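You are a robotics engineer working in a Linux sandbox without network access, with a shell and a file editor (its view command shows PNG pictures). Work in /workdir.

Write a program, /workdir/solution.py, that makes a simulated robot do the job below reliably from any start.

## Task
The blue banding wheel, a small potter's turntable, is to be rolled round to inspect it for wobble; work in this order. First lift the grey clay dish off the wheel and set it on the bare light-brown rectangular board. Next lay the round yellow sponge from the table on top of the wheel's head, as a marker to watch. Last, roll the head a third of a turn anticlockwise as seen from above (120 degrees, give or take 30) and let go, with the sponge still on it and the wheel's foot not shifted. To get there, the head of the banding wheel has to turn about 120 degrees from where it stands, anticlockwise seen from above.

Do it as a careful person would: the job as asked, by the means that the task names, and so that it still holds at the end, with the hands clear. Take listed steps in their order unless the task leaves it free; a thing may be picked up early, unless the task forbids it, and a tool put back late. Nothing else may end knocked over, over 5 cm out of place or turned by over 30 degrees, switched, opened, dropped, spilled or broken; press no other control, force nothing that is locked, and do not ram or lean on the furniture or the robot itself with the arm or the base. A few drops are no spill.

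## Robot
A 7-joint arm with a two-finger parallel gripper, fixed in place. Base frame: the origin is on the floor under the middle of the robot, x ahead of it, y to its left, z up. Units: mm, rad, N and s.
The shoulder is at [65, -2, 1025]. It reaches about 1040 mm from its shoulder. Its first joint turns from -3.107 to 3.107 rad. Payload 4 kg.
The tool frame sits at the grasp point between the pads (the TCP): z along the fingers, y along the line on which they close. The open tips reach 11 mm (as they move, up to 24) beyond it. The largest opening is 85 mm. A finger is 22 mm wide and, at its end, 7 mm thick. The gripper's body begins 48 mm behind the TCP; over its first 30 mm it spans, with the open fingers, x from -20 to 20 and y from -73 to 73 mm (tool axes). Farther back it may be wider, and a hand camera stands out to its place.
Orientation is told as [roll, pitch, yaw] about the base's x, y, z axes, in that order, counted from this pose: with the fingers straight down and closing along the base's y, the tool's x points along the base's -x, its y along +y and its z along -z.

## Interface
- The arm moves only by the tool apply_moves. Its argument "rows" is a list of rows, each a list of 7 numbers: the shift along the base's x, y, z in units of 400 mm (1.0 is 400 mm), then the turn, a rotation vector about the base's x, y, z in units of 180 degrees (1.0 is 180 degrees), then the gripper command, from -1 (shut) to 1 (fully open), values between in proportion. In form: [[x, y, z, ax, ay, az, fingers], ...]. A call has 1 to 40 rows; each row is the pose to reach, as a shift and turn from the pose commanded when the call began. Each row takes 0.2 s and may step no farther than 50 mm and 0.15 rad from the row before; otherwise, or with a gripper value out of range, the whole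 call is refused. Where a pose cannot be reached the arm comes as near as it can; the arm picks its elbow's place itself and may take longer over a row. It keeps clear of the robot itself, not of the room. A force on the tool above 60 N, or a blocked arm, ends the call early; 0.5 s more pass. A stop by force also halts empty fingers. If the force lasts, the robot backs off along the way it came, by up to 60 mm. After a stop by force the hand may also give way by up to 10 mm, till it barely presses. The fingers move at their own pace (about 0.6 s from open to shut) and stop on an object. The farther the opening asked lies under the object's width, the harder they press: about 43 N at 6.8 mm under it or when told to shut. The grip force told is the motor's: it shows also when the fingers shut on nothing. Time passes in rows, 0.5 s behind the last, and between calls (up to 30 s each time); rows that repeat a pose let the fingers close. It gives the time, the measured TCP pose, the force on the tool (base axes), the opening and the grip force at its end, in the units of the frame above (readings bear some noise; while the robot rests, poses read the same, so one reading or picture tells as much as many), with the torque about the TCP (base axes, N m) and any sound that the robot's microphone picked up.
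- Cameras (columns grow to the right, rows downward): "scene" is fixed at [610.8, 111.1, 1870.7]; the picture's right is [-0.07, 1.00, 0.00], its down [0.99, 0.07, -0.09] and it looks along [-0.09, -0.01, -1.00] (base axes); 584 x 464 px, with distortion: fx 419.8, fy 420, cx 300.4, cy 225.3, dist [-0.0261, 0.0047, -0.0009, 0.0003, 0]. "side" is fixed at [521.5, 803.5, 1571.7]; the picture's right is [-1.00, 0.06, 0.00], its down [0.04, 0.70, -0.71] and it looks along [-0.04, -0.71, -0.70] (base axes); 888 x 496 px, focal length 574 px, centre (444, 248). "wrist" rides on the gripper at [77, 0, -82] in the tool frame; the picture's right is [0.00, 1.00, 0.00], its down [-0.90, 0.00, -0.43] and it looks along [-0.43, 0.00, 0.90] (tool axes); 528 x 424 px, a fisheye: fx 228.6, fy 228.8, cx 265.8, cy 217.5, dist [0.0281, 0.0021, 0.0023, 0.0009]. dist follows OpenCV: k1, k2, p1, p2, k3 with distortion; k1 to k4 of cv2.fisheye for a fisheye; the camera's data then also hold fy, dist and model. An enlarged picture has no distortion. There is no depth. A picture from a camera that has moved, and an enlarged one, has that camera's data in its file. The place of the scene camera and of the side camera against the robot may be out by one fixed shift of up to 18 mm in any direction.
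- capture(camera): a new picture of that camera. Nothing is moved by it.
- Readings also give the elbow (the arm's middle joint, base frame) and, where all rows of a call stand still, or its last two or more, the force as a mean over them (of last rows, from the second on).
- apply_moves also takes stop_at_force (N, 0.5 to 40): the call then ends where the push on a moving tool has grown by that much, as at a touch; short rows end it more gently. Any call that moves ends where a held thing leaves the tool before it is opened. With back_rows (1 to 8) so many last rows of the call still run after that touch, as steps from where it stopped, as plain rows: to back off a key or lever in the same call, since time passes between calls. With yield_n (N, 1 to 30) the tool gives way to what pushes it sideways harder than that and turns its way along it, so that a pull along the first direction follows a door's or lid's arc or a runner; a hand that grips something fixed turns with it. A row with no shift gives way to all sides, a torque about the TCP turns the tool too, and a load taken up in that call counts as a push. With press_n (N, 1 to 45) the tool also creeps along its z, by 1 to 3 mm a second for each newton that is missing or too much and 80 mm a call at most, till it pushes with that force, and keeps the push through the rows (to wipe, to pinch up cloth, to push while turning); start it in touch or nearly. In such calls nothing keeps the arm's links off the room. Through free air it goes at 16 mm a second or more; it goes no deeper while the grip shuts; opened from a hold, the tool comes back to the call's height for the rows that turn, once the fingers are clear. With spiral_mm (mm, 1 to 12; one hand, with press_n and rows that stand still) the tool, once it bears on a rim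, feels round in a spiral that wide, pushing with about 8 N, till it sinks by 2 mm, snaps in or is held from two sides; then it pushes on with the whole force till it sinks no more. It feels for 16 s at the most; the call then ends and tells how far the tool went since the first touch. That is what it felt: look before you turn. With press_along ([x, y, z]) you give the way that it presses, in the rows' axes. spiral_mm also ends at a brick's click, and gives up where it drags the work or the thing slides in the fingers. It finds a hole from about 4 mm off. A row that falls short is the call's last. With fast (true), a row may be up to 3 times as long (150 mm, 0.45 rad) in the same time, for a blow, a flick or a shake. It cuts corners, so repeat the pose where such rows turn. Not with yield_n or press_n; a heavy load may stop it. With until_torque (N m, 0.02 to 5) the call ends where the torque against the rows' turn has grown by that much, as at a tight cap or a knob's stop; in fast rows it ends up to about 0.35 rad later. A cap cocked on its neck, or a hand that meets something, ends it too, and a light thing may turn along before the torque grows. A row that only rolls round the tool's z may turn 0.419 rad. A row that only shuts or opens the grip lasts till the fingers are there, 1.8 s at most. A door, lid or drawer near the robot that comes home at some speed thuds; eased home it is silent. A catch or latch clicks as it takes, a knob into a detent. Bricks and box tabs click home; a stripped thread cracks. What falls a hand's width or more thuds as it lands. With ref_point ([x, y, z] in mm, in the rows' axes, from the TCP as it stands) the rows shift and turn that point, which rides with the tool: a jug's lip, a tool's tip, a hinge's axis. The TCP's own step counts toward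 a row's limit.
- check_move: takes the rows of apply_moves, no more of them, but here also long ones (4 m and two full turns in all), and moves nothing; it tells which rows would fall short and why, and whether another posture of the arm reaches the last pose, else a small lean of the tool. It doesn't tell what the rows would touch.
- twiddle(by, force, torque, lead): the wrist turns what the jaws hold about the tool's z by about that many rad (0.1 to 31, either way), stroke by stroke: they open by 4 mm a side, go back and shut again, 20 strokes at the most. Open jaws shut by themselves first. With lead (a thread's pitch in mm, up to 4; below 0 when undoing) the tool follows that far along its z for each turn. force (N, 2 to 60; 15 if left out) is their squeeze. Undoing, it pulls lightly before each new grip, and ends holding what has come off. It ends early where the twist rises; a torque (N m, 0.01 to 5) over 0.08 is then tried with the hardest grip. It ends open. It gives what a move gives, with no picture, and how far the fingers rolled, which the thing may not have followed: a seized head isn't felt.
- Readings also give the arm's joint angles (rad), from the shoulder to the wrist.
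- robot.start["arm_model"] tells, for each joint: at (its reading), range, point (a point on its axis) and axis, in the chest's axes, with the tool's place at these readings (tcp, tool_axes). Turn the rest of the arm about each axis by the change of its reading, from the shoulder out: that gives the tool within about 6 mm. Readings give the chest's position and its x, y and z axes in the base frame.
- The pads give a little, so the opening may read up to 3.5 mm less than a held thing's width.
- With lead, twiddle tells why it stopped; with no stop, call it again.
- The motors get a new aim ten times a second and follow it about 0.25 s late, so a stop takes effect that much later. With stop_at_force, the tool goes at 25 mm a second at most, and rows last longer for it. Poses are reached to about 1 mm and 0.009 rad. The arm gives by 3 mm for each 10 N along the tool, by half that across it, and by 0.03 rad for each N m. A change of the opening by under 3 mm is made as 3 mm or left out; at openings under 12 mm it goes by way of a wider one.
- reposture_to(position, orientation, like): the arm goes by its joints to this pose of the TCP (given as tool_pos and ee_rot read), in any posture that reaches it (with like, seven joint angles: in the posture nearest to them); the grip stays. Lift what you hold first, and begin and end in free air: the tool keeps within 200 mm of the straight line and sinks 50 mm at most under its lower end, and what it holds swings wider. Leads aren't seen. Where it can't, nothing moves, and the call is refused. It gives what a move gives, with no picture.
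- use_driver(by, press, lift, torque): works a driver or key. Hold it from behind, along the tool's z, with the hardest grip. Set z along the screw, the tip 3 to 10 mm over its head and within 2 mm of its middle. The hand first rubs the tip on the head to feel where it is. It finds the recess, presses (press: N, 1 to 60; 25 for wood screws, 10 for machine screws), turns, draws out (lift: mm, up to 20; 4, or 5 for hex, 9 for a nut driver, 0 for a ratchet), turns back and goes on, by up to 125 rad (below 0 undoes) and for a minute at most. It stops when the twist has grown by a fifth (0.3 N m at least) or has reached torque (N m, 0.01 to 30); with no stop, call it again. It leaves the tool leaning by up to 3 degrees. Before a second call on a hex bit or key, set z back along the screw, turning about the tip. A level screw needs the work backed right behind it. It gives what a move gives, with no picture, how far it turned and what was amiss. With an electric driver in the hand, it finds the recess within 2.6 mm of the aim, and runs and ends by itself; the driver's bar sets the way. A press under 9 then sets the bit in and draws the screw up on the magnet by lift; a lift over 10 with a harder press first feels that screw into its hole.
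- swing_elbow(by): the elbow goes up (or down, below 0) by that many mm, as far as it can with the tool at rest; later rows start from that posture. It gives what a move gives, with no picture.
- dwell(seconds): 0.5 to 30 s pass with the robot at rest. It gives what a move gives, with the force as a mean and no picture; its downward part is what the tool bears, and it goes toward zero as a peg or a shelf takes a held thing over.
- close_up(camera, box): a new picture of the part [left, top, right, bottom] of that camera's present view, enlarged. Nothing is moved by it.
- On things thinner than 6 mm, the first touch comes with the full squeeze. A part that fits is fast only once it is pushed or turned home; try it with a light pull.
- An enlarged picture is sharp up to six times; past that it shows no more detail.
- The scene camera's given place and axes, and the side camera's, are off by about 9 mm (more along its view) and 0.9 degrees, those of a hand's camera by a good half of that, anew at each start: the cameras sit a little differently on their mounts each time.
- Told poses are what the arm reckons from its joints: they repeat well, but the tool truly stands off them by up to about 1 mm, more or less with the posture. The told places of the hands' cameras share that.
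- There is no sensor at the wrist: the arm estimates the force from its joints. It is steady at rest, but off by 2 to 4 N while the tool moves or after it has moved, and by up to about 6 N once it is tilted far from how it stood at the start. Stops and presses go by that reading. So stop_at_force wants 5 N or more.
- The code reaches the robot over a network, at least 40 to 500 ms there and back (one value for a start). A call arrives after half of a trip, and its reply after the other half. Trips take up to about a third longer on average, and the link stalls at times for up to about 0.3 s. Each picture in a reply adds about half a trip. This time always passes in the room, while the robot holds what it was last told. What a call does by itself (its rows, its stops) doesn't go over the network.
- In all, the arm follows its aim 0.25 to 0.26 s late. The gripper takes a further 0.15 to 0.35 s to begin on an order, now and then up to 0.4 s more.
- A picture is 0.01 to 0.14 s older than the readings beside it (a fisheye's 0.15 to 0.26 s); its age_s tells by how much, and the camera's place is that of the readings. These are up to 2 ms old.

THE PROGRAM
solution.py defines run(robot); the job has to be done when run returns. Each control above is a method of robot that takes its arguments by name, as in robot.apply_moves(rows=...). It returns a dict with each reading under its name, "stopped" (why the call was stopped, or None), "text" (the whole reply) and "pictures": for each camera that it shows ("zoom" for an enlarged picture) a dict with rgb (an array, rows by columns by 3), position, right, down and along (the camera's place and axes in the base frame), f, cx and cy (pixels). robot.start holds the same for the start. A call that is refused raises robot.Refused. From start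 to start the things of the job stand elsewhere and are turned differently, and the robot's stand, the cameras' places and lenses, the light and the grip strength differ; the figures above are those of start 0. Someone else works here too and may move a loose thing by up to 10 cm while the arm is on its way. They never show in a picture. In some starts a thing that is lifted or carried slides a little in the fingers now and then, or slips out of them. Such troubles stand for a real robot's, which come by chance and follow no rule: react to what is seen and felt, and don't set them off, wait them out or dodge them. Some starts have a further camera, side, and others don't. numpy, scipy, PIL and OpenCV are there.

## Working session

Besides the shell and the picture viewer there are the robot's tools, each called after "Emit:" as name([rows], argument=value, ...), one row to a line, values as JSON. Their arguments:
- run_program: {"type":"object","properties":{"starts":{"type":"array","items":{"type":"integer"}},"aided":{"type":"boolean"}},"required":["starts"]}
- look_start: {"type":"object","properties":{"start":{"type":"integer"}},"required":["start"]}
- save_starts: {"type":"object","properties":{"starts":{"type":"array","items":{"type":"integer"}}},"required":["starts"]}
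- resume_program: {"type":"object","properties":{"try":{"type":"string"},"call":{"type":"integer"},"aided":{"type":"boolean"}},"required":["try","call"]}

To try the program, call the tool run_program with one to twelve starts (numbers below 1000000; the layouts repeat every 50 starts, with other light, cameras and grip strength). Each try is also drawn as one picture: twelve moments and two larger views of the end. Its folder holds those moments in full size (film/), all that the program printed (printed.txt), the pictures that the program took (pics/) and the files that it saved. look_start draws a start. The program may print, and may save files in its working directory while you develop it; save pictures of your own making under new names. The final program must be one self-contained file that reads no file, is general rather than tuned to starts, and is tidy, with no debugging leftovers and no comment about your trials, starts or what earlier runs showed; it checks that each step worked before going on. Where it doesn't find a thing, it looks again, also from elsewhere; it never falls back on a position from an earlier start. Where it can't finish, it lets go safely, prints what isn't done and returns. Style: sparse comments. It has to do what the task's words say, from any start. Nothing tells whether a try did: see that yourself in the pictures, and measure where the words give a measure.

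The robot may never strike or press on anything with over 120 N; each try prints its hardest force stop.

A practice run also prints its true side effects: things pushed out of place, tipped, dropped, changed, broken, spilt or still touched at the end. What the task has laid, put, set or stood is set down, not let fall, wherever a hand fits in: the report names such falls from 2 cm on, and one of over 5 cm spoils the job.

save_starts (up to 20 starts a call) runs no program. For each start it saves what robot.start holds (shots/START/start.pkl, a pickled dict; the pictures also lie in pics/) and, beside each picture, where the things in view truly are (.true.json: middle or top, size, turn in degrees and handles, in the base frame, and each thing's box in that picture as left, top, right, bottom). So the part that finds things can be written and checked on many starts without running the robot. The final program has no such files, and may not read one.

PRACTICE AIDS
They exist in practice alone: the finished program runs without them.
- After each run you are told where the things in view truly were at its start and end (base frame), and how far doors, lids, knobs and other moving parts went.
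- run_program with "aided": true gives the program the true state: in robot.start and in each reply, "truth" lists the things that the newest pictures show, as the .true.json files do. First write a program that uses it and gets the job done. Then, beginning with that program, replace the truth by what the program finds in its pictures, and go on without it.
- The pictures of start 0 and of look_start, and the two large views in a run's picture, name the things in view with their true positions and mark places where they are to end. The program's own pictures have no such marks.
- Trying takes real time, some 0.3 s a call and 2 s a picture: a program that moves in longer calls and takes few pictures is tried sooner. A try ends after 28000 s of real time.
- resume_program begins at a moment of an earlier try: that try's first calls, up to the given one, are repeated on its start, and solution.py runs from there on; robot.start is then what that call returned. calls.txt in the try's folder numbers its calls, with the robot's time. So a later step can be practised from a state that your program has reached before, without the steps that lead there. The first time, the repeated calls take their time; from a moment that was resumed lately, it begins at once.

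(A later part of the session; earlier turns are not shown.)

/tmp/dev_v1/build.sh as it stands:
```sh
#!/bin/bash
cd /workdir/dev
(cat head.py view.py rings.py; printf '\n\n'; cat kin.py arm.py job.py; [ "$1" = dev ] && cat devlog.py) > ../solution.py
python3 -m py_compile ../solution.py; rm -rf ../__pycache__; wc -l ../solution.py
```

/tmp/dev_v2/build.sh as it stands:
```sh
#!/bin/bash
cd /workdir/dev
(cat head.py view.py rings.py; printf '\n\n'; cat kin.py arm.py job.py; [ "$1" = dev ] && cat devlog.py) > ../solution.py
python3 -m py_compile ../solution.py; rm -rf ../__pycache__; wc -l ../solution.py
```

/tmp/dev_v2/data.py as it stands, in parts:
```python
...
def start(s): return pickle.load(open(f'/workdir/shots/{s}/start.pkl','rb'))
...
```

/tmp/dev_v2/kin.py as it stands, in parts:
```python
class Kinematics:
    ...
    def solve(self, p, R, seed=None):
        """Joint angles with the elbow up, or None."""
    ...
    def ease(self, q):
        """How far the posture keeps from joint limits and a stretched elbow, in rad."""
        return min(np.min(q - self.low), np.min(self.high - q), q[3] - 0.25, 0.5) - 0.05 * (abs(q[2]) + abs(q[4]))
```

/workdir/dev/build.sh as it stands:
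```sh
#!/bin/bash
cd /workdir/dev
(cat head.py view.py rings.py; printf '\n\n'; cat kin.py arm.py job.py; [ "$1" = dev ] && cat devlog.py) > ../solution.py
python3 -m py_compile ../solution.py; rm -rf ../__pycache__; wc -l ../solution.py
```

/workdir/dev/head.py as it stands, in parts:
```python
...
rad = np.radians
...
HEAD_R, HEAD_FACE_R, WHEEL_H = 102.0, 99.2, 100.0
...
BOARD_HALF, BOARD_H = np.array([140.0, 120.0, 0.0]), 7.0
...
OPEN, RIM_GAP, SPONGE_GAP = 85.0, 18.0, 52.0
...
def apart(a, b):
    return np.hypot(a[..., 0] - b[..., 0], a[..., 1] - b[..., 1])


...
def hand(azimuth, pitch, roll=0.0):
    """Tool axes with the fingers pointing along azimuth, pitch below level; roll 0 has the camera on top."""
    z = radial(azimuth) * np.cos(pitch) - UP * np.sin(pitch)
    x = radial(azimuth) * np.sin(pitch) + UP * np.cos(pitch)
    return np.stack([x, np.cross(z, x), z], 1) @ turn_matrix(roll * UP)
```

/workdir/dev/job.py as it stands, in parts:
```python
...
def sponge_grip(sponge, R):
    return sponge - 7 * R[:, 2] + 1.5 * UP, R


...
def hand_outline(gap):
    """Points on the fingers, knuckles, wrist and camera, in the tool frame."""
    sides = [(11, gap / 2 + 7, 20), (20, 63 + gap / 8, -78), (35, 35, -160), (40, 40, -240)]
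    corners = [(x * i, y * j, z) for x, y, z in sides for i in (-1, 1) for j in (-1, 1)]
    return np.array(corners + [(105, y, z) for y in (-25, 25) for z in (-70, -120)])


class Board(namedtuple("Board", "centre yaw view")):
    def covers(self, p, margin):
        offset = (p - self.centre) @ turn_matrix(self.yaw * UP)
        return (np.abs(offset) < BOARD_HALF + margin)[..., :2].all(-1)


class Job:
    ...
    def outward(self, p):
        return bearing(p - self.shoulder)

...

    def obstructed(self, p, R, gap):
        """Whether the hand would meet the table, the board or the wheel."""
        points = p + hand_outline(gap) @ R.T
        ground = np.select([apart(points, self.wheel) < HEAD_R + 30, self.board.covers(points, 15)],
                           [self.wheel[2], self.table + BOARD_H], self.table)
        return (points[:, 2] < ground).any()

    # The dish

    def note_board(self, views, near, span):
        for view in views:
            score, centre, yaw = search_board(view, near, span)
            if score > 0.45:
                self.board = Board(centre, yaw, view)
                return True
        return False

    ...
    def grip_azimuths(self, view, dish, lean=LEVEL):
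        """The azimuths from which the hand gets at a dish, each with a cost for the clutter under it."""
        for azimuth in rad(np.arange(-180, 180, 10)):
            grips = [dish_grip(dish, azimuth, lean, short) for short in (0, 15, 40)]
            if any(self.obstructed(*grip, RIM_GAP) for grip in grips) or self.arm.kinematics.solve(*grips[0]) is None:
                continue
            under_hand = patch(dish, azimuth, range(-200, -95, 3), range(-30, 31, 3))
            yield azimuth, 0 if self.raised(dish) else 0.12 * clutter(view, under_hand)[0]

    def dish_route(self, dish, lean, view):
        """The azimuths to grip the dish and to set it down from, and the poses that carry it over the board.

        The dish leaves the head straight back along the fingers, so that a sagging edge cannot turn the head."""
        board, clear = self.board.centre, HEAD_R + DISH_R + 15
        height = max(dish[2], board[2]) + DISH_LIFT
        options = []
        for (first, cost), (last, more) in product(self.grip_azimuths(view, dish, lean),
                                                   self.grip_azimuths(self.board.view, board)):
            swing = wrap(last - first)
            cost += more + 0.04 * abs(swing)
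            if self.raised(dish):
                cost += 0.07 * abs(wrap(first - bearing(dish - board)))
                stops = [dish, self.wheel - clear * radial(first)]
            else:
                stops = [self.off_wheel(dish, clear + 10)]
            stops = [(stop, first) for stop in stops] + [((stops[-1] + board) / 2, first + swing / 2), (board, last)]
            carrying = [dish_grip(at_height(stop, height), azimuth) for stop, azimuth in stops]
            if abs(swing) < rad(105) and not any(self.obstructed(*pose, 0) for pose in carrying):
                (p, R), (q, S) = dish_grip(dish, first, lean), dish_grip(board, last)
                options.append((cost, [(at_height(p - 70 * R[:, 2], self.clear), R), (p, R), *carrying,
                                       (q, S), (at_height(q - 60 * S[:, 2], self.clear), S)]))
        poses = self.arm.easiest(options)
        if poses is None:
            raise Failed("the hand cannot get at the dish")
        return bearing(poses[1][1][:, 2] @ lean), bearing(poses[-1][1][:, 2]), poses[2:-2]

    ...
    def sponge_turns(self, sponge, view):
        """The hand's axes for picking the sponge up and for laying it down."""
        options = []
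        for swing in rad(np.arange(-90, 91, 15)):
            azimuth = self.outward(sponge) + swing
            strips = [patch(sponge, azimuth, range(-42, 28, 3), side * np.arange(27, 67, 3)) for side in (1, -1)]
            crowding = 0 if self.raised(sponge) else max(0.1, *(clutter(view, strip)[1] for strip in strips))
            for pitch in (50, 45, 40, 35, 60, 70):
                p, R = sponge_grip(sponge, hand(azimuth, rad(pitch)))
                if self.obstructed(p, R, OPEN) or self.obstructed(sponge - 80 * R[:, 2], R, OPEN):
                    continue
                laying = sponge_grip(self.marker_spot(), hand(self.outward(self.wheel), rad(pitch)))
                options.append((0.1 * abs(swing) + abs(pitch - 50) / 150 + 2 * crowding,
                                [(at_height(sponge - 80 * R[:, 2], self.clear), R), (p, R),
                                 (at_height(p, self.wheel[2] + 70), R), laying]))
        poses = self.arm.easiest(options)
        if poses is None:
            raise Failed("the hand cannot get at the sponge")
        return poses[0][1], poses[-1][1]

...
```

```bash
cd /workdir/dev && cat head.py view.py rings.py
```

```text
"""Clear the banding wheel, lay the sponge on it and roll its head a third of a turn."""
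from collections import namedtuple
from itertools import chain, product

import cv2
import numpy as np
from scipy import ndimage
from scipy.optimize import least_squares
from scipy.spatial.transform import Rotation as Rot

rad = np.radians
UP = np.array([0.0, 0.0, 1.0])
LEVEL = np.eye(3)
DOWN_POSE = np.diag([-1.0, 1.0, -1.0])

# Sizes of the things, mm.
HEAD_R, HEAD_FACE_R, WHEEL_H = 102.0, 99.2, 100.0
DISH_R, DISH_RIM_H, DISH_FLOOR_R, DISH_FLOOR_H = 85.0, 20.5, 57.0, 5.35
BOARD_HALF, BOARD_H = np.array([140.0, 120.0, 0.0]), 7.0
SPONGE_WIDTH, SPONGE_MID_H = 75.8, 19.5

TURN = rad(120)
MARKER_R, ROLLING_R = 26.0, 78.0
DISH_LIFT = 52.0
OPEN, RIM_GAP, SPONGE_GAP = 85.0, 18.0, 52.0
ATTEMPTS = 6


class Failed(Exception):
    pass


def radial(angle):
    angle = np.asarray(angle, float)
    return np.stack([np.cos(angle), np.sin(angle), 0 * angle], -1)


def bearing(v):
    return np.arctan2(v[1], v[0])


def wrap(angle):
    return (angle + np.pi) % (2 * np.pi) - np.pi


def apart(a, b):
    return np.hypot(a[..., 0] - b[..., 0], a[..., 1] - b[..., 1])


def at_height(p, z):
    return np.array([p[0], p[1], z])


def turn_matrix(rotation_vector):
    return Rot.from_rotvec(rotation_vector).as_matrix()


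def eased(count):
    return (1 - np.cos(np.pi * np.arange(1, count + 1) / count)) / 2


def hand(azimuth, pitch, roll=0.0):
    """Tool axes with the fingers pointing along azimuth, pitch below level; roll 0 has the camera on top."""
    z = radial(azimuth) * np.cos(pitch) - UP * np.sin(pitch)
    x = radial(azimuth) * np.sin(pitch) + UP * np.cos(pitch)
    return np.stack([x, np.cross(z, x), z], 1) @ turn_matrix(roll * UP)


class View:
    """A picture with its camera. fix is the camera's true offset in its own axes (mm, rad)."""

    def __init__(self, picture, fix=np.zeros(6)):
        self.picture = picture
        self.log = np.log(picture["rgb"].astype(np.float32) + 8)
        self.focal = np.array([picture["f"], picture.get("fy", picture["f"])])
        self.middle = np.array([picture["cx"], picture["cy"]])
        self.dist = np.array(picture.get("dist", np.zeros(5)), float)
        self.fisheye = picture.get("model") == "fisheye"
        self.told = Rot.from_matrix([picture["right"], picture["down"], picture["along"]]).as_matrix()
        self.correct(fix)

    def correct(self, fix):
        self.position = np.array(self.picture["position"]) + fix[:3] @ self.told
        self.axes = turn_matrix(fix[3:]) @ self.told

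    def project(self, points):
        x, y, z = np.moveaxis((points - self.position) @ self.axes.T, -1, 0)
        k = self.dist
        if self.fisheye:
            r = np.hypot(x, y) + 1e-9
            t = np.arctan2(r, z)
            scale = t * np.polyval([*k[3::-1], 1], t * t) / r
            u, v, seen = x * scale, y * scale, t < 1.15
        else:
            u, v = x / np.maximum(z, 1), y / np.maximum(z, 1)
            r2 = u * u + v * v
            scale, seen = np.polyval([k[4], k[1], k[0], 1], r2), (z > 1) & (r2 < 4)
            u, v = (u * scale + 2 * k[2] * u * v + k[3] * (r2 + 2 * u * u),
                    v * scale + 2 * k[3] * u * v + k[2] * (r2 + 2 * v * v))
        return np.where(seen[..., None], np.stack([u, v], -1) * self.focal + self.middle, -1e4)

    def rays(self, pixels):
        """Directions through pixels, in the camera's axes."""
        flat = ((pixels - self.middle) / self.focal).reshape(-1, 1, 2)
        undistort = cv2.fisheye.undistortPoints if self.fisheye else cv2.undistortPoints
        flat = undistort(flat, np.eye(3), self.dist).reshape(-1, 2)
        return np.c_[flat, np.ones(len(flat))]

    def sample(self, pixels, blur=0.7):
        """Log colours at a grid of pixels, and which of them lie in the picture."""
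        pixels = pixels.astype(np.float32)
        inside = ((pixels > 1) & (pixels < np.array(self.log.shape[1::-1]) - 2)).all(-1)
        image = cv2.GaussianBlur(self.log, (0, 0), blur)
        return cv2.remap(image, pixels, None, cv2.INTER_LINEAR, borderMode=cv2.BORDER_REPLICATE), inside

    def blank(self, centre, radius):
        """Paint a level disc over with its own colour."""
        outline = self.project(centre + radius * radial(rad(np.arange(0, 360, 5))))
        disc = np.zeros(self.log.shape[:2], np.uint8)
        if (outline > -1e4).all() and cv2.fillConvexPoly(disc, np.int32(outline), 1).any():
            self.log[disc > 0] = np.median(self.log[disc > 0], 0)

    def plan(self, centre, half, step, lean=LEVEL):
        """The plane through centre as seen from above: log colours, validity, points."""
        span = np.arange(-half, half + step / 2, step)
        points = centre + np.stack(np.meshgrid(span, span), -1) @ lean.T[:2]
        pixels_per_step = self.focal[0] * step / np.linalg.norm(centre - self.position)
        return *self.sample(self.project(points), max(0.6, 0.45 * pixels_per_step)), points

    def edges(self, points, outward, channel, reach, least):
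        """The steepest outward fall of a colour channel within reach px of an outline's points.

        Gives the rays through the edges and the px per mm across them."""
        at = self.project(points)
        tangent = self.project(points + np.cross(UP, outward)) - at
        normal = tangent[:, ::-1] * [1, -1] / (np.linalg.norm(tangent, axis=1, keepdims=True) + 1e-9)
        scale = ((self.project(points + outward) - at) * normal).sum(1)
        normal *= np.sign(scale)[:, None]
        offsets = np.arange(-reach - 1, reach + 1.01, 0.5)
        colours, inside = self.sample(at[:, None] + offsets[:, None] * normal[:, None])
        profile = colours @ channel
        fall = profile[:, :-2] - profile[:, 2:]
        peak = fall[:, 1:-1].argmax(1) + 1
        before, top, after = (fall[np.arange(len(at)), peak + i] for i in (-1, 0, 1))
        good = np.flatnonzero(inside.all(1) & (top > least) & (top >= before) & (top >= after))
        shift = offsets[peak + 1] + 0.25 * (before - after) / np.minimum(before - 2 * top + after, -1e-6)
        if not len(good):
            return np.zeros((0, 3)), np.zeros(0)
        return self.rays((at + shift[:, None] * normal)[good]), np.abs(scale[good])


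RED, GREEN, BLUE = np.eye(3)
GREY = np.ones(3) / 3
# A ring: radius, height, the channel that falls outward across it, the size of a clear fall.
HEAD_FACE = (HEAD_FACE_R, 0.0, RED, 0.08)
HEAD_SIDE = (HEAD_R, -4.0, BLUE - RED, 0.06)
DISH_FLOOR = (DISH_FLOOR_R, DISH_FLOOR_H, GREY, 0.015)
DISH_RIM_ON_HEAD = (DISH_R, DISH_RIM_H, RED - BLUE, 0.02)
DISH_RIM_ON_WOOD = (DISH_R, DISH_RIM_H, BLUE - RED, 0.03)
Ring = namedtuple("Ring", "share centre lean edges")


def falls(colours, valid, channel, clear):
    """The direction in which a channel falls, at a length that levels off at 1."""
    image = (colours @ channel).astype(np.float32)
    gx, gy = (-cv2.Sobel(image, cv2.CV_32F, *d) / 8 for d in ((1, 0), (0, 1)))
    weight = cv2.erode(valid.astype(np.uint8), np.ones((3, 3))) / (np.hypot(gx, gy) + clear / 2)
    return (gx * weight).astype(np.float32), (gy * weight).astype(np.float32)


def correlate(field, points, outward, step):
    """At each place, how well a field of falls agrees with an outline around it."""
    half = int(np.abs(points[:, :2]).max() / step) + 2
    cols, rows = (np.rint(points[:, :2] / step).astype(int) + half).T
    score = 0
    for part, along in zip(field, outward.T):
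        kernel = np.zeros((2 * half + 1,) * 2, np.float32)
        np.add.at(kernel, (rows, cols), along / len(points))
        score = score + cv2.filter2D(part, -1, kernel, borderType=cv2.BORDER_CONSTANT)
    return score


def peak(score, points, near, span):
    score = np.where(np.linalg.norm(points[..., :2] - near[:2], axis=-1) > span, -1, score)
    at = np.unravel_index(score.argmax(), score.shape)
    return score[at], points[at]


def search_rings(view, rings, near, span, step, rises=(0,), lean=LEVEL, band=np.inf):
    """The best score and place for concentric rings within span of near and within band of its height."""
    outward = radial(np.linspace(0, 2 * np.pi, 240, endpoint=False))
    found = []
    for rise in rises:
        score = 0
        for r, h, channel, clear in rings:
            colours, valid, points = view.plan(near + (rise + h) * lean[:, 2], span + HEAD_R + 10, step, lean)
            score = score + correlate(falls(colours, valid, channel, clear), r * outward, outward, step)
        centres = points - h * lean[:, 2]
        found.append(peak(score / len(rings) * (np.abs(centres[..., 2] - near[2]) < band), centres, near, span))
    return max(found, key=lambda f: f[0])


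def ring_misfit(view, ring, rays, scale, centre, lean=LEVEL):
    camera, rays = (view.position - centre) @ lean, rays @ view.axes @ lean
    points = camera + rays * ((ring[1] - camera[2]) / rays[:, 2:])
    return (np.hypot(points[:, 0], points[:, 1]) - ring[0]) * scale


def fit_ring(view, ring, guess, free=2, leaning=LEVEL):
    """Refine the first free ones of a ring's x, y, z and two lean angles.

    Gives the share of the ring that fits, its centre, its lean and its edges."""
    def pose(x):
        x = np.r_[x, np.zeros(6 - free)]
        return guess + x[:3], turn_matrix(x[3:] / ring[0]) @ leaning

    outward = radial(np.linspace(0, 2 * np.pi, 120, endpoint=False))
    centre, lean = guess, leaning
    x = np.zeros(free)
    for reach in (8, 5, 3, 2)[free < 5:]:
        points = centre + (ring[0] * outward + ring[1] * UP) @ lean.T
        edges = view.edges(points, outward, ring[2], reach, ring[3] / 2)
        if len(edges[0]) < 20:
            return Ring(0.0, guess, leaning, edges)
        fit = least_squares(lambda x: ring_misfit(view, ring, *edges, *pose(x)), x,
                            bounds=(-20, 20), loss="cauchy", f_scale=reach / 5)
        x, (centre, lean) = fit.x, pose(fit.x)
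    close = np.abs(fit.fun) < 1.0
    return Ring(close.sum() / len(outward), centre, lean, [part[close] for part in edges])


def rim_share(view, rim, floor):
    """How much of the dish's rim shows around a fitted floor."""
    outward = radial(np.linspace(0, 2 * np.pi, 120, endpoint=False))
    points = floor.centre + (rim[0] * outward + rim[1] * UP) @ floor.lean.T
    edges = view.edges(points, outward, rim[2], 3, rim[3] / 2)
    return (np.abs(ring_misfit(view, rim, *edges, floor.centre, floor.lean)) < 1.5).sum() / len(outward)


def search_board(view, near, span, step=4):
    """The best score, centre and yaw for the board, a little redder and darker than the table."""
    colours, valid, points = view.plan(near, span + 200, step)
    colours = cv2.GaussianBlur(colours, (0, 0), 0.8)
    field = falls(colours, valid & (colours @ (RED - GREEN) < 0.3), RED - GREEN, 0.004)
    smooth = cv2.GaussianBlur(colours, (0, 0), 0.8)
    normals = np.repeat(radial(np.arange(4) * np.pi / 2), 70, 0)
    along = np.tile(np.linspace(-0.95, 0.95, 70), 4)[:, None] * np.cross(UP, normals)
    found = []
    for yaw in rad(np.arange(0, 180, 2)):
        turn = Rot.from_rotvec(yaw * UP)
        outline, outward = turn.apply((normals + along) * BOARD_HALF), turn.apply(normals)
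        score = correlate(field, outline, outward, step)
        for _ in range(2):
            sharpness, centre = peak(score, points, near, span)
            score[np.linalg.norm(points - centre, axis=-1) < 40] = -1
            cells = (centre + outline + np.array([-12, 12])[:, None, None] * outward - points[0, 0]) / step
            inner, outer = cv2.remap(smooth, np.float32(cells[..., :2]), None, cv2.INTER_LINEAR)
            redder, lighter = (inner - outer) @ (RED - GREEN), (inner - outer) @ GREY
            alike = (lighter > -0.35) & (lighter < 0.1) & (redder > -0.02) & (redder < 0.14)
            contrast = np.mean(alike * np.clip(redder / 0.008 - 1, -1, 1))
            found.append(((2 * sharpness + contrast) / 3, centre, yaw))
    return max(found, key=lambda f: f[0])


def search_sponge(view, near, span, step):
    """The centre and diameter of a round yellow patch of the sponge's size on near's level, or None."""
    colours, valid, points = view.plan(near, span + 60, step)
    if not valid.any():
        return None
    colours = cv2.GaussianBlur(colours - np.median(colours[valid], 0), (0, 0), 1.5 / step)
    yellowness, redness = colours @ (GREEN - BLUE), colours @ (RED - GREEN)
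    # The stained underside is only half as yellow as the top.
    for least in (0.34, 0.26, 0.42, 0.17):
        yellow = valid & (yellowness > least) & (np.abs(redness - 0.15 * yellowness) < 0.45 * yellowness)
        labels, count = ndimage.label(ndimage.binary_fill_holes(ndimage.binary_opening(yellow, iterations=2)))
        found = []
        for blob in (labels == label for label in range(1, count + 1)):
            centre = points[blob].mean(0)
            sight = (centre - view.position) / np.linalg.norm(centre - view.position)
            _, narrow, wide = 4 * np.sqrt(np.abs(np.linalg.eigvalsh(np.cov(np.cross(points[blob], sight).T))))
            solid = blob.sum() * step ** 2 * abs(sight[2]) > 0.9 * np.pi / 4 * narrow * wide
            if solid and 45 < wide < 130 and wide < 2.2 * narrow and np.median(yellowness[blob]) > 1.4 * least:
                found.append((centre, wide, abs(wide - SPONGE_WIDTH) + (wide - narrow) / 2))
        if found:
            return min(found, key=lambda f: f[2])[:2]
    return None


def clutter(view, spots):
    """From 0 to 1, how busy a patch of the table is and how much of it is covered by dark things."""
    colours, valid, points = view.plan(spots.mean(0), 150, 3)
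    edges = np.hypot(*falls(colours, valid, GREY, 0.1)) ** 2
    dark = valid & (colours @ GREY < np.percentile(colours @ GREY, 70) - 0.5)
    cols, rows = np.rint((spots - points[0, 0])[:, :2] / 3).astype(int).T
    return min(1.0, 4 * edges[rows, cols].mean()), dark[rows, cols].mean()


def calibrate(sights, wheel):
    """The hand camera's offset, the wheel's top and the misfit (px), from (view, ring, edges) sights."""
    def misfit(x):
        parts = [x[:6] / [4, 4, 8, 0.008, 0.008, 0.008]]
        for view, ring, edges in sights:
            view.correct(x[:6])
            parts.append(ring_misfit(view, ring, *edges, x[6:9] if ring is HEAD_FACE else x[[9, 10, 8]]))
        return np.concatenate(parts + [(x[9:] - x[6:8]) / 100])
    fit = least_squares(misfit, np.r_[np.zeros(6), wheel, wheel[:2]], loss="soft_l1", x_scale="jac")
    return fit.x[:6], fit.x[6:9], fit.fun.std()
```

```bash
cd /workdir/dev && cat kin.py arm.py; cat t21.py
```

```text
class Kinematics:
    def __init__(self, start):
        model = start["arm_model"]
        chest, axes = np.array(start["chest position"]), np.array(start["chest axes"])
        self.at = np.array(model["at"])
        self.low, self.high = np.array(model["range"]).T
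        self.points = np.array(model["point"]) @ axes + chest
        self.axes = np.array(model["axis"]) @ axes
        self.tcp = np.array(model["tcp"]) @ axes + chest
        self.tool = Rot.from_matrix((np.array(model["tool_axes"]) @ axes).T).as_matrix()
        self.shoulder = self.points[1]

    def forward(self, q):
        turns = turn_matrix(self.axes * (q - self.at)[:, None])
        R, t, points, axes = np.eye(3), np.zeros(3), [], []
        for point, axis, turn in zip(self.points, self.axes, turns):
            points.append(R @ point + t)
            axes.append(R @ axis)
            t = t + R @ (point - turn @ point)
            R = R @ turn
        return R @ self.tcp + t, R @ self.tool, np.array(points), np.array(axes)

    def solve(self, p, R, seed=None):
        """Joint angles with the elbow up, or None."""
        if seed is None:
            wrist = p - 310 * R[:, 2] - self.shoulder
            found = [self.solve(p, R, np.array([np.arctan2(wrist[1], wrist[0]), 0.6, 0, 1.6, 0, bend, 0]))
                     for bend in (-0.6, 0.6)]
            return max((q for q in found if q is not None), key=self.ease, default=None)
        q = np.array(seed, float)
        for step in range(60):
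            tcp, tool, points, axes = self.forward(q)
            error = np.r_[(p - tcp) / 300, Rot.from_matrix(R @ tool.T).as_rotvec()]
            if step > 5 and np.abs(error).max() < 2e-3:
                return q
            J = np.vstack([np.cross(axes, tcp - points).T / 300, axes.T])
            inverse = J.T @ np.linalg.inv(J @ J.T + 1e-3 * np.eye(6))
            relax = -q * np.array([0, 0, 0.3, 0, 0.1, 0, 0]) * (step < 20)
            change = inverse @ (error - J @ relax) + relax
            q = np.clip(q + change * min(1, 0.4 / (np.abs(change).max() + 1e-9)), self.low, self.high)
        return None

    def ease(self, q):
        """How far the posture keeps from joint limits and a stretched elbow, in rad."""
        return min(np.min(q - self.low), np.min(self.high - q), q[3] - 0.25, 0.5) - 0.05 * (abs(q[2]) + abs(q[4]))


class Arm:
    def __init__(self, robot):
        self.robot, self.last = robot, robot.start
        self.kinematics = Kinematics(robot.start)
        self.gap = OPEN

    @property
    def position(self):
        return np.array(self.last["tool_pos"], float)

    @property
    def rotation(self):
        return Rot.from_euler("xyz", self.last["ee_rot"]).as_matrix() @ DOWN_POSE

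    def follow(self, shifts, turns=None, **options):
        turns = 0 * shifts if turns is None else turns
        rows = np.c_[shifts / 400, turns / np.pi, np.full(len(shifts), 2 * self.gap / OPEN - 1)]
        self.last = self.robot.apply_moves(rows=rows.tolist(), **options)
        return not self.last["stopped"]

    def move(self, p, R=None, step=40, **options):
        """Go in a straight line; tells whether the tool arrived."""
        shift = p - self.position
        turn = np.zeros(3) if R is None else Rot.from_matrix(R @ self.rotation.T).as_rotvec()
        rows = np.pi / 2 * max(np.linalg.norm(shift) / step, np.linalg.norm(turn) / 0.14)
        share = eased(int(min(rows + 1, 40)))[:, None]
        return self.follow(share * shift, share * turn, **options) and np.linalg.norm(p - self.position) < 8

    def grip(self, gap):
        self.gap = gap
        self.follow(np.zeros((3, 3)))

    def rise(self, z):
        if self.position[2] < z - 10:
            self.move(at_height(self.position, z))

    def travel(self, p, R, clear):
        """Go to a pose, keeping the tool at the height clear or above on the way."""
        self.rise(clear)
        over = at_height(p, max(p[2], clear))
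        posture = self.kinematics.solve(over, R)
        if posture is None:
            raise Failed("a pose is out of reach")
        try:
            self.last = self.robot.reposture_to(position=over.tolist(), like=posture.tolist(),
                                                orientation=Rot.from_matrix(R @ DOWN_POSE).as_euler("xyz").tolist())
        except self.robot.Refused:
            self.move(over, R)
        return np.linalg.norm(p - self.position) < 4 or self.move(p, R)

    def easiest(self, options):
        """Of (cost, poses) options, the poses of a cheap one that the arm passes with ease, or None."""
        best, top = None, -np.inf
        for cost, poses in sorted(options, key=lambda option: option[0]):
            score, posture = 0.3 - cost, None
            for p, R in poses:
                if score > top:
                    posture = self.kinematics.solve(p, R, posture)
                    score = -np.inf if posture is None else min(score, self.kinematics.ease(posture) - cost)
            if score > top:
                best, top = poses, score
        return best
from lib import *
import glob,re,collections,json
from PIL import Image
np.set_printoptions(precision=1,suppress=True)
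tiles=[]
class Rb: pass
for d in sorted(glob.glob('/workdir/runs/0[12][89]_*')):
    t=open(d+'/log.txt').read().splitlines(); run=d.split('/')[-1]
    r=Rb(); r.start=pickle.load(open(f'/workdir/shots/{int(run[9:])%50}/start.pkl','rb')); job=Job(r); W=None; k=0
    for i,l in enumerate(t):
        m=re.match(r'\s+calibrate -> \((\[.*?\]), (\[.*?\])',l)
        if m: fix=np.array(eval(m.group(1))); W=np.array(eval(m.group(2)))
        m=re.match(r"(\d+) capture \{'camera': 'wrist'",l)
        if not(m and W is not None): continue
        blk=[]
        for x in t[i+1:]:
            if x[0]!=' ': break
            blk.append(x)
        S=[np.array(eval(re.search(r'\[.*?\]',x).group(0))) for x in blk if 'T round sponge' in x]
        if not(S and S[0][2]<850 and any('sponge_in' in x for x in blk)) or any('wheel_in' in x for x in blk): continue
        k+=1
        if run>"018" and k!=2: continue
        v=View(P(run,int(m.group(1))),np.r_[fix[:3],0,0,0]); job.wheel=W; job.board=Board(np.array([400,0,787.]),0,None)
        sp=job.sponge_in(v,S[0]+[0,0,1.5])
        R,_=job.sponge_turns(sp,v); az=bearing(R[:,2])
        print(run[9:],'swing',round(np.degrees(wrap(az-job.outward(sp)))),'pitch',round(np.degrees(np.arcsin(-R[2,2]))),end=' | ')
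        col,valid,pts=v.plan(sp,120,1); im=np.clip(np.exp(col)-8,0,255).astype(np.uint8).copy()
        for side in(1,-1):
            for q in patch(sp,az,range(-42,28,3),side*np.arange(42,60,3)): cv2.circle(im,tuple(np.rint((q-pts[0,0])[:2]).astype(int).tolist()),0,(255,0,255))
        cv2.putText(im,run[9:],(5,20),0,0.6,(0,0,0)); tiles.append(im) if run>"018" else 0
while len(tiles)%5: tiles.append(tiles[0]*0)
Image.fromarray(np.vstack([np.hstack(tiles[i:i+5]) for i in range(0,len(tiles),5)])).save('/tmp/sp.png')
```

```bash
cd /workdir/dev && cat lib.py && cat > t22.py <<'EOF'
from lib import *
class Rb: pass
r=Rb(); r.start=pickle.load(open('/workdir/shots/7/start.pkl','rb')); job=Job(r)
job.wheel=np.array([669,365,880.]); job.board=Board(np.array([400,0,787.]),0,None)
sp=np.array([746,234,799.5])
for swing in range(-120,121,15):
    row=[]
    for pitch in (35,40,45,50,60,70):
        az=job.outward(sp)+rad(swing)
        p,R=sponge_grip(sp,hand(az,rad(pitch)))
        o=hand_outline(85)
        dense=np.concatenate([o[:12]+(o[4:16]-o[:12])*f for f in np.linspace(0,1,8)]+[o[16:]])
        m=1e3
        for q in (p,sp-80*R[:,2]):
            pts=q+dense@R.T
            low=pts[pts[:,2]<885]
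            if len(low): m=min(m,apart(low,job.wheel).min()-HEAD_R)
        q=job.arm.kinematics.solve(p,R)
        row.append(f"{m:5.0f}{'*' if job.obstructed(p,R,85) else ' '}{'-' if q is None else round(job.arm.kinematics.ease(q),2):>6}")
    print(swing,*row,sep=' |')
EOF
./build.sh && python3 t22.py
```

```text
import pickle, numpy as np
exec(''.join(open('/workdir/dev/'+f).read()+'\n\n' for f in ('head.py','view.py','rings.py','kin.py','arm.py','job.py')))
def P(run,n): return pickle.load(open(f'/workdir/runs/{run}/p{n:03d}.pkl','rb'))
def refix(run, place, pairs=((4,5),(7,8),(10,11),(13,14))):
    sights=[]; place=np.array(place,float)
    for a,b in pairs:
        view,close=View(P(run,a)),View(P(run,b))
        _,place=search_rings(view,[HEAD_SIDE,HEAD_FACE],place,130,2,range(-25,26,5))
        place=fit_ring(view,HEAD_FACE,place,3).centre
        sights.append((close,HEAD_FACE,fit_ring(close,HEAD_FACE,place,3).edges))
        _,dish=search_rings(view,[DISH_RIM_ON_HEAD,DISH_FLOOR],place,60,1)
        r=fit_ring(close,DISH_FLOOR,dish,3)
        if r.share>0.6: sights.append((close,DISH_FLOOR,r.edges))
    return calibrate(sights,place)
910 ../solution.py
-120 |  -69*     - |  -71*     - |  -67*     - |  -56*     - |  -48*     - |  -34*     -
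-105 |  -94*     - |  -88*     - |  -77*     - |  -68*     - |  -41*     - |  -20*     -
-90 |  -92*     - |  -96*     - |  -71*     - |  -54*     - |  -21*     - |    1* -0.23
-75 |  -77*  0.32 |  -77*  0.34 |  -56*  0.36 |  -41*  0.36 |   -9*  0.35 |   12*   0.3
-60 |  -93*  0.44 |  -93*  0.45 |  -81*  0.46 |  -65*  0.46 |  -32*  0.47 |  -10*  0.48
-45 |  -87*  0.44 |  -87*  0.45 |  -74*  0.46 |  -64*  0.46 |  -46*  0.47 |  -28*  0.48
-30 |  -57*  0.44 |  -56*  0.45 |  -54*  0.46 |  -51*  0.47 |  -45*  0.48 |  -37*  0.49
-15 |  -39*  0.47 |  -38*  0.47 |  -39*  0.47 |  -39*  0.48 |  -39*  0.49 |  -36*  0.49
0 |  -21*   0.5 |  -23*   0.5 |  -25*   0.5 |  -26*   0.5 |  -26*   0.5 |  -24*   0.5
15 |   -7*  0.46 |   -8*  0.47 |   -9*  0.47 |  -11*  0.48 |  -16*  0.49 |  -19*  0.49
30 |   -2*  0.44 |   -2*  0.45 |   -2*  0.46 |   -3*  0.47 |   -4*  0.48 |  -10*  0.49
45 |    0*  0.44 |    0*  0.45 |    0*  0.46 |    0*  0.46 |    1*  0.47 |    2*  0.48
60 |    8*  0.45 |    8*  0.45 |    8*  0.46 |    8*  0.46 |    9*  0.47 |   10*  0.48
75 |   19*  0.25 |   19*  0.28 |   19*   0.3 |   19*  0.31 |   20*  0.31 |   21*  0.26
90 |   32      - |   32      - |   32      - |   32      - |   33      - |   34      -
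105 |   38      - |   38      - |   38      - |   38      - |   39      - |   40      -
120 |   25*     - |   25*     - |   25*     - |   25*     - |   26*     - |   27*     -
```

```bash
cd /workdir/dev && cp -r /workdir/dev /tmp/dev_v3 && python3 - <<'EOF'
s=open('job.py').read()
old=s[s.index("    def obstructed(self"):s.index("    # The dish\n")]
new='''    def room(self, p, R, gap):
        """How far the hand keeps from the wheel, or 0 where it would meet the table or the board."""
        points = p + hand_outline(gap) @ R.T
        if (points[:, 2] < self.table + BOARD_H * self.board.covers(points, 15)).any():
            return 0
        return apart(points[points[:, 2] < self.wheel[2]], self.wheel).min(initial=np.inf) - HEAD_R

'''
s=s.replace(old,new)
s=s.replace("if any(self.obstructed(*grip, RIM_GAP) for grip in grips) or self.arm.kinematics.solve(*grips[0]) is None:",
            "if min(self.room(*grip, RIM_GAP) for grip in grips) < 30 or self.arm.kinematics.solve(*grips[0]) is None:")
s=s.replace("if abs(swing) < rad(105) and not any(self.obstructed(*pose, 0) for pose in carrying):",
            "if abs(swing) < rad(105) and min(self.room(*pose, 0) for pose in carrying) >= 30:")
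s=s.replace('''                if self.obstructed(p, R, OPEN) or self.obstructed(sponge - 80 * R[:, 2], R, OPEN):
                    continue
''','''                room = min(self.room(p - back * R[:, 2], R, OPEN) for back in range(0, 81, 20))
                if room < 8:
                    continue
''')
s=s.replace("options.append((0.1 * abs(swing) + abs(pitch - 50) / 150 + 2 * crowding,",
            "options.append((0.1 * abs(swing) + abs(pitch - 50) / 150 + 2 * crowding + max(0, 30 - room) / 50,")
open('job.py','w').write(s)
EOF
grep -n obstructed *.py; python3 t21.py; echo; ls /workdir/shots | tr '\n' ' '; cat t15.py; cat devlog.py
```

```text
t22.py:19:        row.append(f"{m:5.0f}{'*' if job.obstructed(p,R,85) else ' '}{'-' if q is None else round(job.arm.kinematics.ease(q),2):>6}")
150 swing -60 pitch 50 | 151 swing 0 pitch 50 | 152 swing -30 pitch 50 | 153 swing 45 pitch 50 | 154 swing 75 pitch 50 | 155 swing -45 pitch 50 | 156 swing -15 pitch 50 | 157 swing 60 pitch 50 | 153 swing -30 pitch 50 | 155 swing -30 pitch 50 | 159 swing 0 pitch 50 | 160 swing -45 pitch 50 | 161 swing 15 pitch 40 | 162 swing -60 pitch 60 | 163 swing -45 pitch 50 | 
0 1 10 11 12 13 14 15 16 17 18 19 2 3 4 5 6 7 8 9 from lib import *
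import time,json,glob
np.set_printoptions(precision=1,suppress=True)
class Rb: pass
def truth(s):
    seen={}
    for f in glob.glob(f'/workdir/shots/{s}/pics/*.true.json'):
        j=json.load(open(f))
        for t in (j if isinstance(j,list) else j['things']): seen.setdefault(t['name'],t)
    return seen
def mk(s):
    r=Rb(); r.start=pickle.load(open(f'/workdir/shots/{s}/start.pkl','rb')); T=truth(s)
    job=Job(r); job.wheel=at_height(T['head of the banding wheel']['centre'],880.)
    view=View(r.start['pictures']['scene'])
    job.board=Board(at_height(T['spare board']['centre'],787.),rad(T['spare board']['yaw']),view)
    return job,view,T
if __name__=='__main__':
  for s in range(20):
    job,view,T=mk(s); b=job.board
    t=time.time(); first,last,carry=job.dish_route(job.wheel,LEVEL,view); t=time.time()-t
    job.arm.travel=lambda p,R,c:setattr(job,'pose',(p,R)); job.capture=lambda:1
    job.look_at(at_height(b.centre,780.),pitch=50); p,R=job.pose
    out='look pitch %.0f aside %.0f'%(np.degrees(np.arcsin(-R[2,2])),np.degrees(wrap(bearing(R[:,2]+R[:,0]*0.99)-job.outward(b.centre))))
    for off in (0,-30,30):
        d=radial(first+np.pi+rad(off)); dish=at_height(job.wheel+160*d,807.); lean=turn_matrix(rad(32)*np.cross(UP,d))
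        try: a,l,_=job.dish_route(dish,lean,view); out+=' lean:%.0f,%.0f'%(np.degrees(a),np.degrees(l))
        except Failed as e: out+=' lean:none'
    print(s,job.wheel[:2],b.centre[:2],'ideal %.0f pick %.0f set %.0f'%tuple(np.degrees([bearing(job.wheel-b.centre),first,last])),out,'%.1fs'%t)


# ---- development log (not part of the final program)
_run = run
def _short(x):
    if isinstance(x, View): return 'View'
    if isinstance(x, Ring): return _short((x.share, x.centre, np.degrees(Rot.from_matrix(x.lean).as_rotvec()[:2])))
    if isinstance(x, (tuple, list)): return '(' + ', '.join(_short(i) for i in x[:6]) + ')'
    if isinstance(x, np.ndarray): return str(np.round(x, 2).tolist()) if x.size <= 7 else f'arr{x.shape}'
    if isinstance(x, (float, np.floating)): return f'{x:.2f}'
    return str(x)[:30]
def run(robot):
    import traceback, pickle
    log = open('log.txt', 'w')
    def say(*a): print(*a, file=log, flush=True)
    def trace(f, name):
        def g(*a, **k):
            r = f(*a, **k); say('   ', name, '->', _short(r)); return r
        return g
    for n in ('search_rings', 'fit_ring', 'rim_share', 'search_board', 'search_sponge', 'calibrate'):
        globals()[n] = trace(globals()[n], n)
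    for n in ('measure_wheel', 'inspect_dish', 'pick_dish', 'lift_dish', 'dish_route', 'set_dish_down', 'sponge_in', 'pick_sponge', 'lay_sponge', 'roll_head', 'wheel_in'):
        setattr(Job, n, trace(getattr(Job, n), '** ' + n))
    class Proxy:
        start, Refused, count = robot.start, robot.Refused, 0
        def __getattr__(self, name):
            def call(**k):
                try: r = getattr(robot, name)(**k)
                except robot.Refused as e:
                    say('REFUSED', name, e); print('REFUSED', name, str(e)[:150]); raise
                Proxy.count += 1
                if name in ('capture', 'close_up'):
                    say(Proxy.count, name, k); pickle.dump(list(r['pictures'].values())[0], open(f'p{Proxy.count:03d}.pkl', 'wb'))
                    for t in r.get('truth', []):
                        if any(w in t['name'] for w in ('dish', 'board', 'sponge', 'wheel')): say('       T', t['name'], t.get('centre', t.get('top')), t.get('tilt', t.get('now', '')))
                else:
                    say(Proxy.count, name, len(k.get('rows', [])), {a: b for a, b in k.items() if a not in ('rows', 'like', 'position', 'orientation')}, 't', r['t'], r['tool_pos'], r['ee_rot'], 'F', r['ft_force'], 'gap', r['finger_gap'], r['finger_force'], 'q', np.round(r['joint angles'], 2).tolist(), r['stopped'] or '', [a for a in r if 'reach' in a] or '', r.get('sound') or '')
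                    if r['stopped'] and 'stop_at_force' not in k: print('STOP', Proxy.count, r['stopped'][:100])
                return r
            return call
    try: _run(Proxy())
    except Exception:
        traceback.print_exc()
    print('calls', Proxy.count)
```

```bash
cd /workdir/dev && python3 t15.py > /tmp/t15_a.txt; python3 - <<'EOF'
s=open('job.py').read()
s=s.replace("""    corners = [(x * i, y * j, z) for x, y, z in sides for i in (-1, 1) for j in (-1, 1)]
""","""    sides = np.linspace(sides[:-1], sides[1:], 6).reshape(-1, 3)
    corners = [(x * i, y * j, z) for x, y, z in sides for i in (-1, 1) for j in (-1, 1)]
""")
s=s.replace("room = min(self.room(p - back * R[:, 2], R, OPEN) for back in range(0, 81, 20))","room = min(self.room(p - back * R[:, 2], R, OPEN) for back in (0, 35, 70))")
open('job.py','w').write(s)
EOF
python3 t15.py > /tmp/t15_b.txt; cut -c1-150 /tmp/t15_b.txt; diff <(sed 's/ [0-9.]*s$//' /tmp/t15_a.txt) <(sed 's/ [0-9.]*s$//' /tmp/t15_b.txt); python3 t21.py; sed 's/0\[12\]\[89\]_/01[56]_/' t21.py > /tmp/t21b.py; cp /tmp/t21b.py t21b.py; sed -i 's/^while len(tiles).*//; s/^Image.fromarray.*//' t21b.py; echo; python3 t21b.py
```

```text
0 [700. 396.] [508.  63.] ideal 60 pick 60 set 60 look pitch 70 aside 0 lean:-50,-50 lean:-60,-60 lean:-30,-50 1.8s
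1 [843. 365.] [416.  82.] ideal 34 pick 40 set 80 look pitch 80 aside 0 lean:-60,-60 lean:90,90 lean:-40,-60 1.6s
2 [810. 415.] [531. 303.] ideal 22 pick 10 set -10 look pitch 60 aside 0 lean:100,100 lean:80,80 lean:-50,-40 1.4s
3 [799. 315.] [446.  73.] ideal 34 pick 50 set 90 look pitch 70 aside 0 lean:-60,-60 lean:100,90 lean:-40,-50 2.4s
4 [528. 415.] [341.  69.] ideal 62 pick 80 set 80 look pitch 80 aside 0 lean:-40,-60 lean:-60,-60 lean:-10,-60 1.7s
5 [725. 315.] [442.  58.] ideal 42 pick 60 set 70 look pitch 70 aside 0 lean:-50,-50 lean:-60,-60 lean:-20,-60 1.7s
6 [737. 415.] [401. 290.] ideal 20 pick 10 set -20 look pitch 70 aside 0 lean:120,120 lean:100,100 lean:-50,-30 1.9s
7 [669. 365.] [508. 128.] ideal 56 pick 60 set 70 look pitch 70 aside 0 lean:-40,-40 lean:-60,-60 lean:-30,-40 1.6s
8 [829. 265.] [443. -39.] ideal 38 pick 40 set 60 look pitch 70 aside 0 lean:-70,-70 lean:90,70 lean:-50,-70 2.0s
9 [525. 365.] [343. -84.] ideal 68 pick 80 set 70 look pitch 80 aside 0 lean:-40,-80 lean:-70,-90 lean:-10,-80 1.6s
10 [650. 390.] [419.   2.] ideal 59 pick 70 set 80 look pitch 80 aside 0 lean:-50,-60 lean:-60,-60 lean:-20,-70 2.2s
11 [825. 365.] [484. 114.] ideal 36 pick 50 set 70 look pitch 70 aside 0 lean:-60,-70 lean:100,80 lean:-40,-40 1.9s
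12 [700. 429.] [445. -58.] ideal 62 pick 70 set 70 look pitch 70 aside 0 lean:-50,-70 lean:-60,-70 lean:-20,-70 2.0s
13 [728. 315.] [370. 206.] ideal 17 pick -10 set -30 look pitch 80 aside 0 lean:110,110 lean:80,110 lean:110,110 2.0s
14 [691. 365.] [424. -51.] ideal 57 pick 60 set 60 look pitch 80 aside 0 lean:-50,-70 lean:-60,-70 lean:-20,-70 2.0s
15 [525. 365.] [343.  99.] ideal 56 pick 80 set 90 look pitch 80 aside 0 lean:-40,-70 lean:-60,-60 lean:-10,-60 1.6s
16 [631. 365.] [421. 100.] ideal 52 pick 70 set 80 look pitch 70 aside 0 lean:-50,-60 lean:-60,-60 lean:-20,-50 1.7s
17 [756. 365.] [445. 124.] ideal 38 pick 50 set 80 look pitch 70 aside 0 lean:-40,-40 lean:100,100 lean:-40,-40 2.0s
18 [795. 365.] [420. 144.] ideal 31 pick 50 set 80 look pitch 70 aside 0 lean:-60,-60 lean:100,100 lean:-40,-40 2.1s
19 [881. 315.] [620. 196.] ideal 25 pick 30 set 60 look pitch 60 aside 0 lean:-60,-50 lean:80,80 lean:-30,-30 1.7s
150 swing -60 pitch 60 | 151 swing 0 pitch 50 | 152 swing -30 pitch 50 | 153 swing 45 pitch 50 | 154 swing 75 pitch 50 | 155 swing -45 pitch 50 | 156 swing -15 pitch 50 | 157 swing 60 pitch 50 | 153 swing -30 pitch 50 | 155 swing -30 pitch 50 | 159 swing 0 pitch 50 | 160 swing -45 pitch 50 | 161 swing 15 pitch 50 | 162 swing -45 pitch 70 | 163 swing -45 pitch 50 | 
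13 swing 0 pitch 50 | 18 swing 0 pitch 50 | 54 swing 0 pitch 50 | 60 swing 0 pitch 50 | 61 swing 0 pitch 50 | 62 swing 0 pitch 50 | 63 swing 0 pitch 50 | 64 swing 0 pitch 50 | 65 swing 0 pitch 50 | 66 swing 0 pitch 50 | 67 swing 0 pitch 50 | 68 swing 0 pitch 50 | 100 swing 0 pitch 50 | 101 swing 0 pitch 50 | 102 swing 0 pitch 50 | 103 swing 0 pitch 50 | 104 swing 0 pitch 50 | 105 swing 0 pitch 50 | 106 swing 0 pitch 50 | 107 swing 0 pitch 50 | 108 swing 0 pitch 50 | 109 swing 0 pitch 50 | 119 swing 0 pitch 50 | 69 swing 0 pitch 50 | 
```

```bash
cd /workdir/dev && cat bfault.sh && cat fault*.py | head -80; cat sum.py; ls /workdir/runs | tail -8; grep -h "PLAN\|plan" /workdir/runs/020_*/printed.txt /workdir/runs/018_*/printed.txt
```

```text
#!/bin/bash
cd /workdir/dev
(echo "PLANS = $1"; cat faults.py devlog.py) > /tmp/e.py; ./bexp.sh /tmp/e.py


# ---- fault injection (development only)
def _inject(plan):
    def once(cls, name, wrapper):
        orig = getattr(cls, name); state = {'n': 0}
        def g(*a, **k):
            state['n'] += 1
            return wrapper(orig, *a, **k) if state['n'] == 1 else orig(*a, **k)
        setattr(cls, name, g)
    def drop(job):
        gap = job.arm.gap; job.arm.grip(OPEN if gap else 30); job.arm.grip(gap)
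    for fault, arg in plan.items():
        if fault == 'noside':
            def w(orig, self, robot): orig(self, robot); self.fixed_cameras = ['scene']
            once(Job, '__init__', w)
        if fault == 'sponge':
            def w(orig, self, place, arg=arg):
                s, v = orig(self, place); return s + [*arg, 0], v
            once(Job, 'inspect_sponge', w)
        if fault == 'dish':
            def w(orig, self, place, arg=arg):
                d, l, v = orig(self, place); return d + [*arg, 0], l, v
            once(Job, 'inspect_dish', w)
        if fault == 'wheel':
            def w(orig, self, place, arg=arg):
                d, l, v = orig(self, place); self.wheel = self.wheel + [*arg, 0]; return d + [*arg, 0], l, v
            once(Job, 'inspect_dish', w)
        if fault == 'board':
            def w(orig, self, arg=arg):
                orig(self); self.board = self.board._replace(centre=self.board.centre + [*arg, 0])
            once(Job, 'find_board', w)
        if fault == 'dropsponge':
            def w(orig, self, R, arg=arg):
                h = self.wheel[2] + 70; a = at_height(self.arm.position, h); b = at_height(sponge_grip(self.marker_spot(), R)[0], h)
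                self.carry([(a, None), (a + arg * (b - a), None)], 30); drop(self); return self.still_holding()
            once(Job, 'lay_sponge', w)
        if fault == 'dropdish':
            orig_carry = Job.carry; st = {'done': False}
            def carry(self, poses, step, arg=arg, orig_carry=orig_carry, st=st):
                if st['done'] or step != 30 or self.arm.gap: return orig_carry(self, poses, step)
                st['done'] = True; i = int(arg); orig_carry(self, poses[:i], step)
                self.arm.move(self.arm.position + (arg - i) * (poses[i][0] - self.arm.position), poses[i][1], step)
                self.arm.grip(OPEN); self.arm.move(self.arm.position - 25 * self.arm.rotation[:, 2]); self.arm.grip(0)
                return self.still_holding()
            Job.carry = carry
_run0 = run
def run(robot):
    plan = PLANS[int(round(sum(robot.start['joint angles']) * 1000)) % len(PLANS)] if isinstance(PLANS, list) else None
    print(plan); _inject(plan); _run0(robot)
import sys,re,glob
for d in sorted(glob.glob(f'/workdir/runs/{sys.argv[1]}_*')):
    t=open(d+'/log.txt').read().splitlines()
    ev=[l.strip()[3:].replace(' ','') for l in t if re.search(r'\*\* (pick_dish|lift_dish|set_dish_down|pick_sponge|lay_sponge)',l) and 'True' not in l]
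    fz=[(float(np),i) for i,l in enumerate(t) for np in [max(abs(float(x)) for x in m.group(1).split(',')) for m in [re.search(r' F \[(.*?)\]',l)] if m]]
    sounds=[l.split()[0]+':'+l[-60:] for l in t if re.search('thud|click|crack|left the|slip',l)]
    print(d.split('/')[-1],'picks',sum('pick_dish' in l for l in t),sum('pick_sponge' in l for l in t),'rolls',sum('roll_head' in l for l in t),ev,'maxF',max(fz)[0],sounds)
019_start163
019_start164
020_start153
020_start162
020_start163
020_start165
020_start166
020_start167
```

```bash
cd /workdir/dev && head -2 /workdir/runs/020_*/printed.txt /workdir/runs/018_start157/printed.txt; head -c 0 /dev/null; grep -n "^PLANS" ../solution.py /tmp/e.py
```

```text
==> /workdir/runs/020_start153/printed.txt <==
{'dropsponge': 0.6, 'dropdish': 2.1}
The head has turned by 117 degrees.

==> /workdir/runs/020_start162/printed.txt <==
{'dropsponge': 0.6, 'dropdish': 2.1}
The head has turned by 118 degrees.

==> /workdir/runs/020_start163/printed.txt <==
{'dropsponge': 0.62}
The head has turned by 114 degrees.

==> /workdir/runs/020_start165/printed.txt <==
{'dropsponge': 0.52}
Stopped: the sponge could not be laid on the wheel. Not done: lay the sponge on the wheel, turn the head.

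==> /workdir/runs/020_start166/printed.txt <==
{'dropsponge': 0.6, 'dropdish': 2.1}
The head has turned by 116 degrees.

==> /workdir/runs/020_start167/printed.txt <==
{'dropsponge': 0.47}
The head has turned by 113 degrees.

==> /workdir/runs/018_start157/printed.txt <==
{'dropsponge': 0.7, 'dropdish': 1.6}
The head has turned by 114 degrees.
/tmp/e.py:1:PLANS = [{'dropsponge':0.52},{'dropsponge':0.4},{'dropsponge':0.62},{'dropsponge':0.47},{'dropsponge':0.56},{'dropsponge':0.6,'dropdish':2.1},{'dropsponge':0.3}]
```

```bash
cd /workdir/dev && ./bfault.sh "[{'dropsponge':0.52},{'dropsponge':0.4},{'dropsponge':0.62},{'dropsponge':0.47},{'dropsponge':0.56},{'dropsponge':0.7},{'dropsponge':0.3}]"
```

```text
(no output)
```

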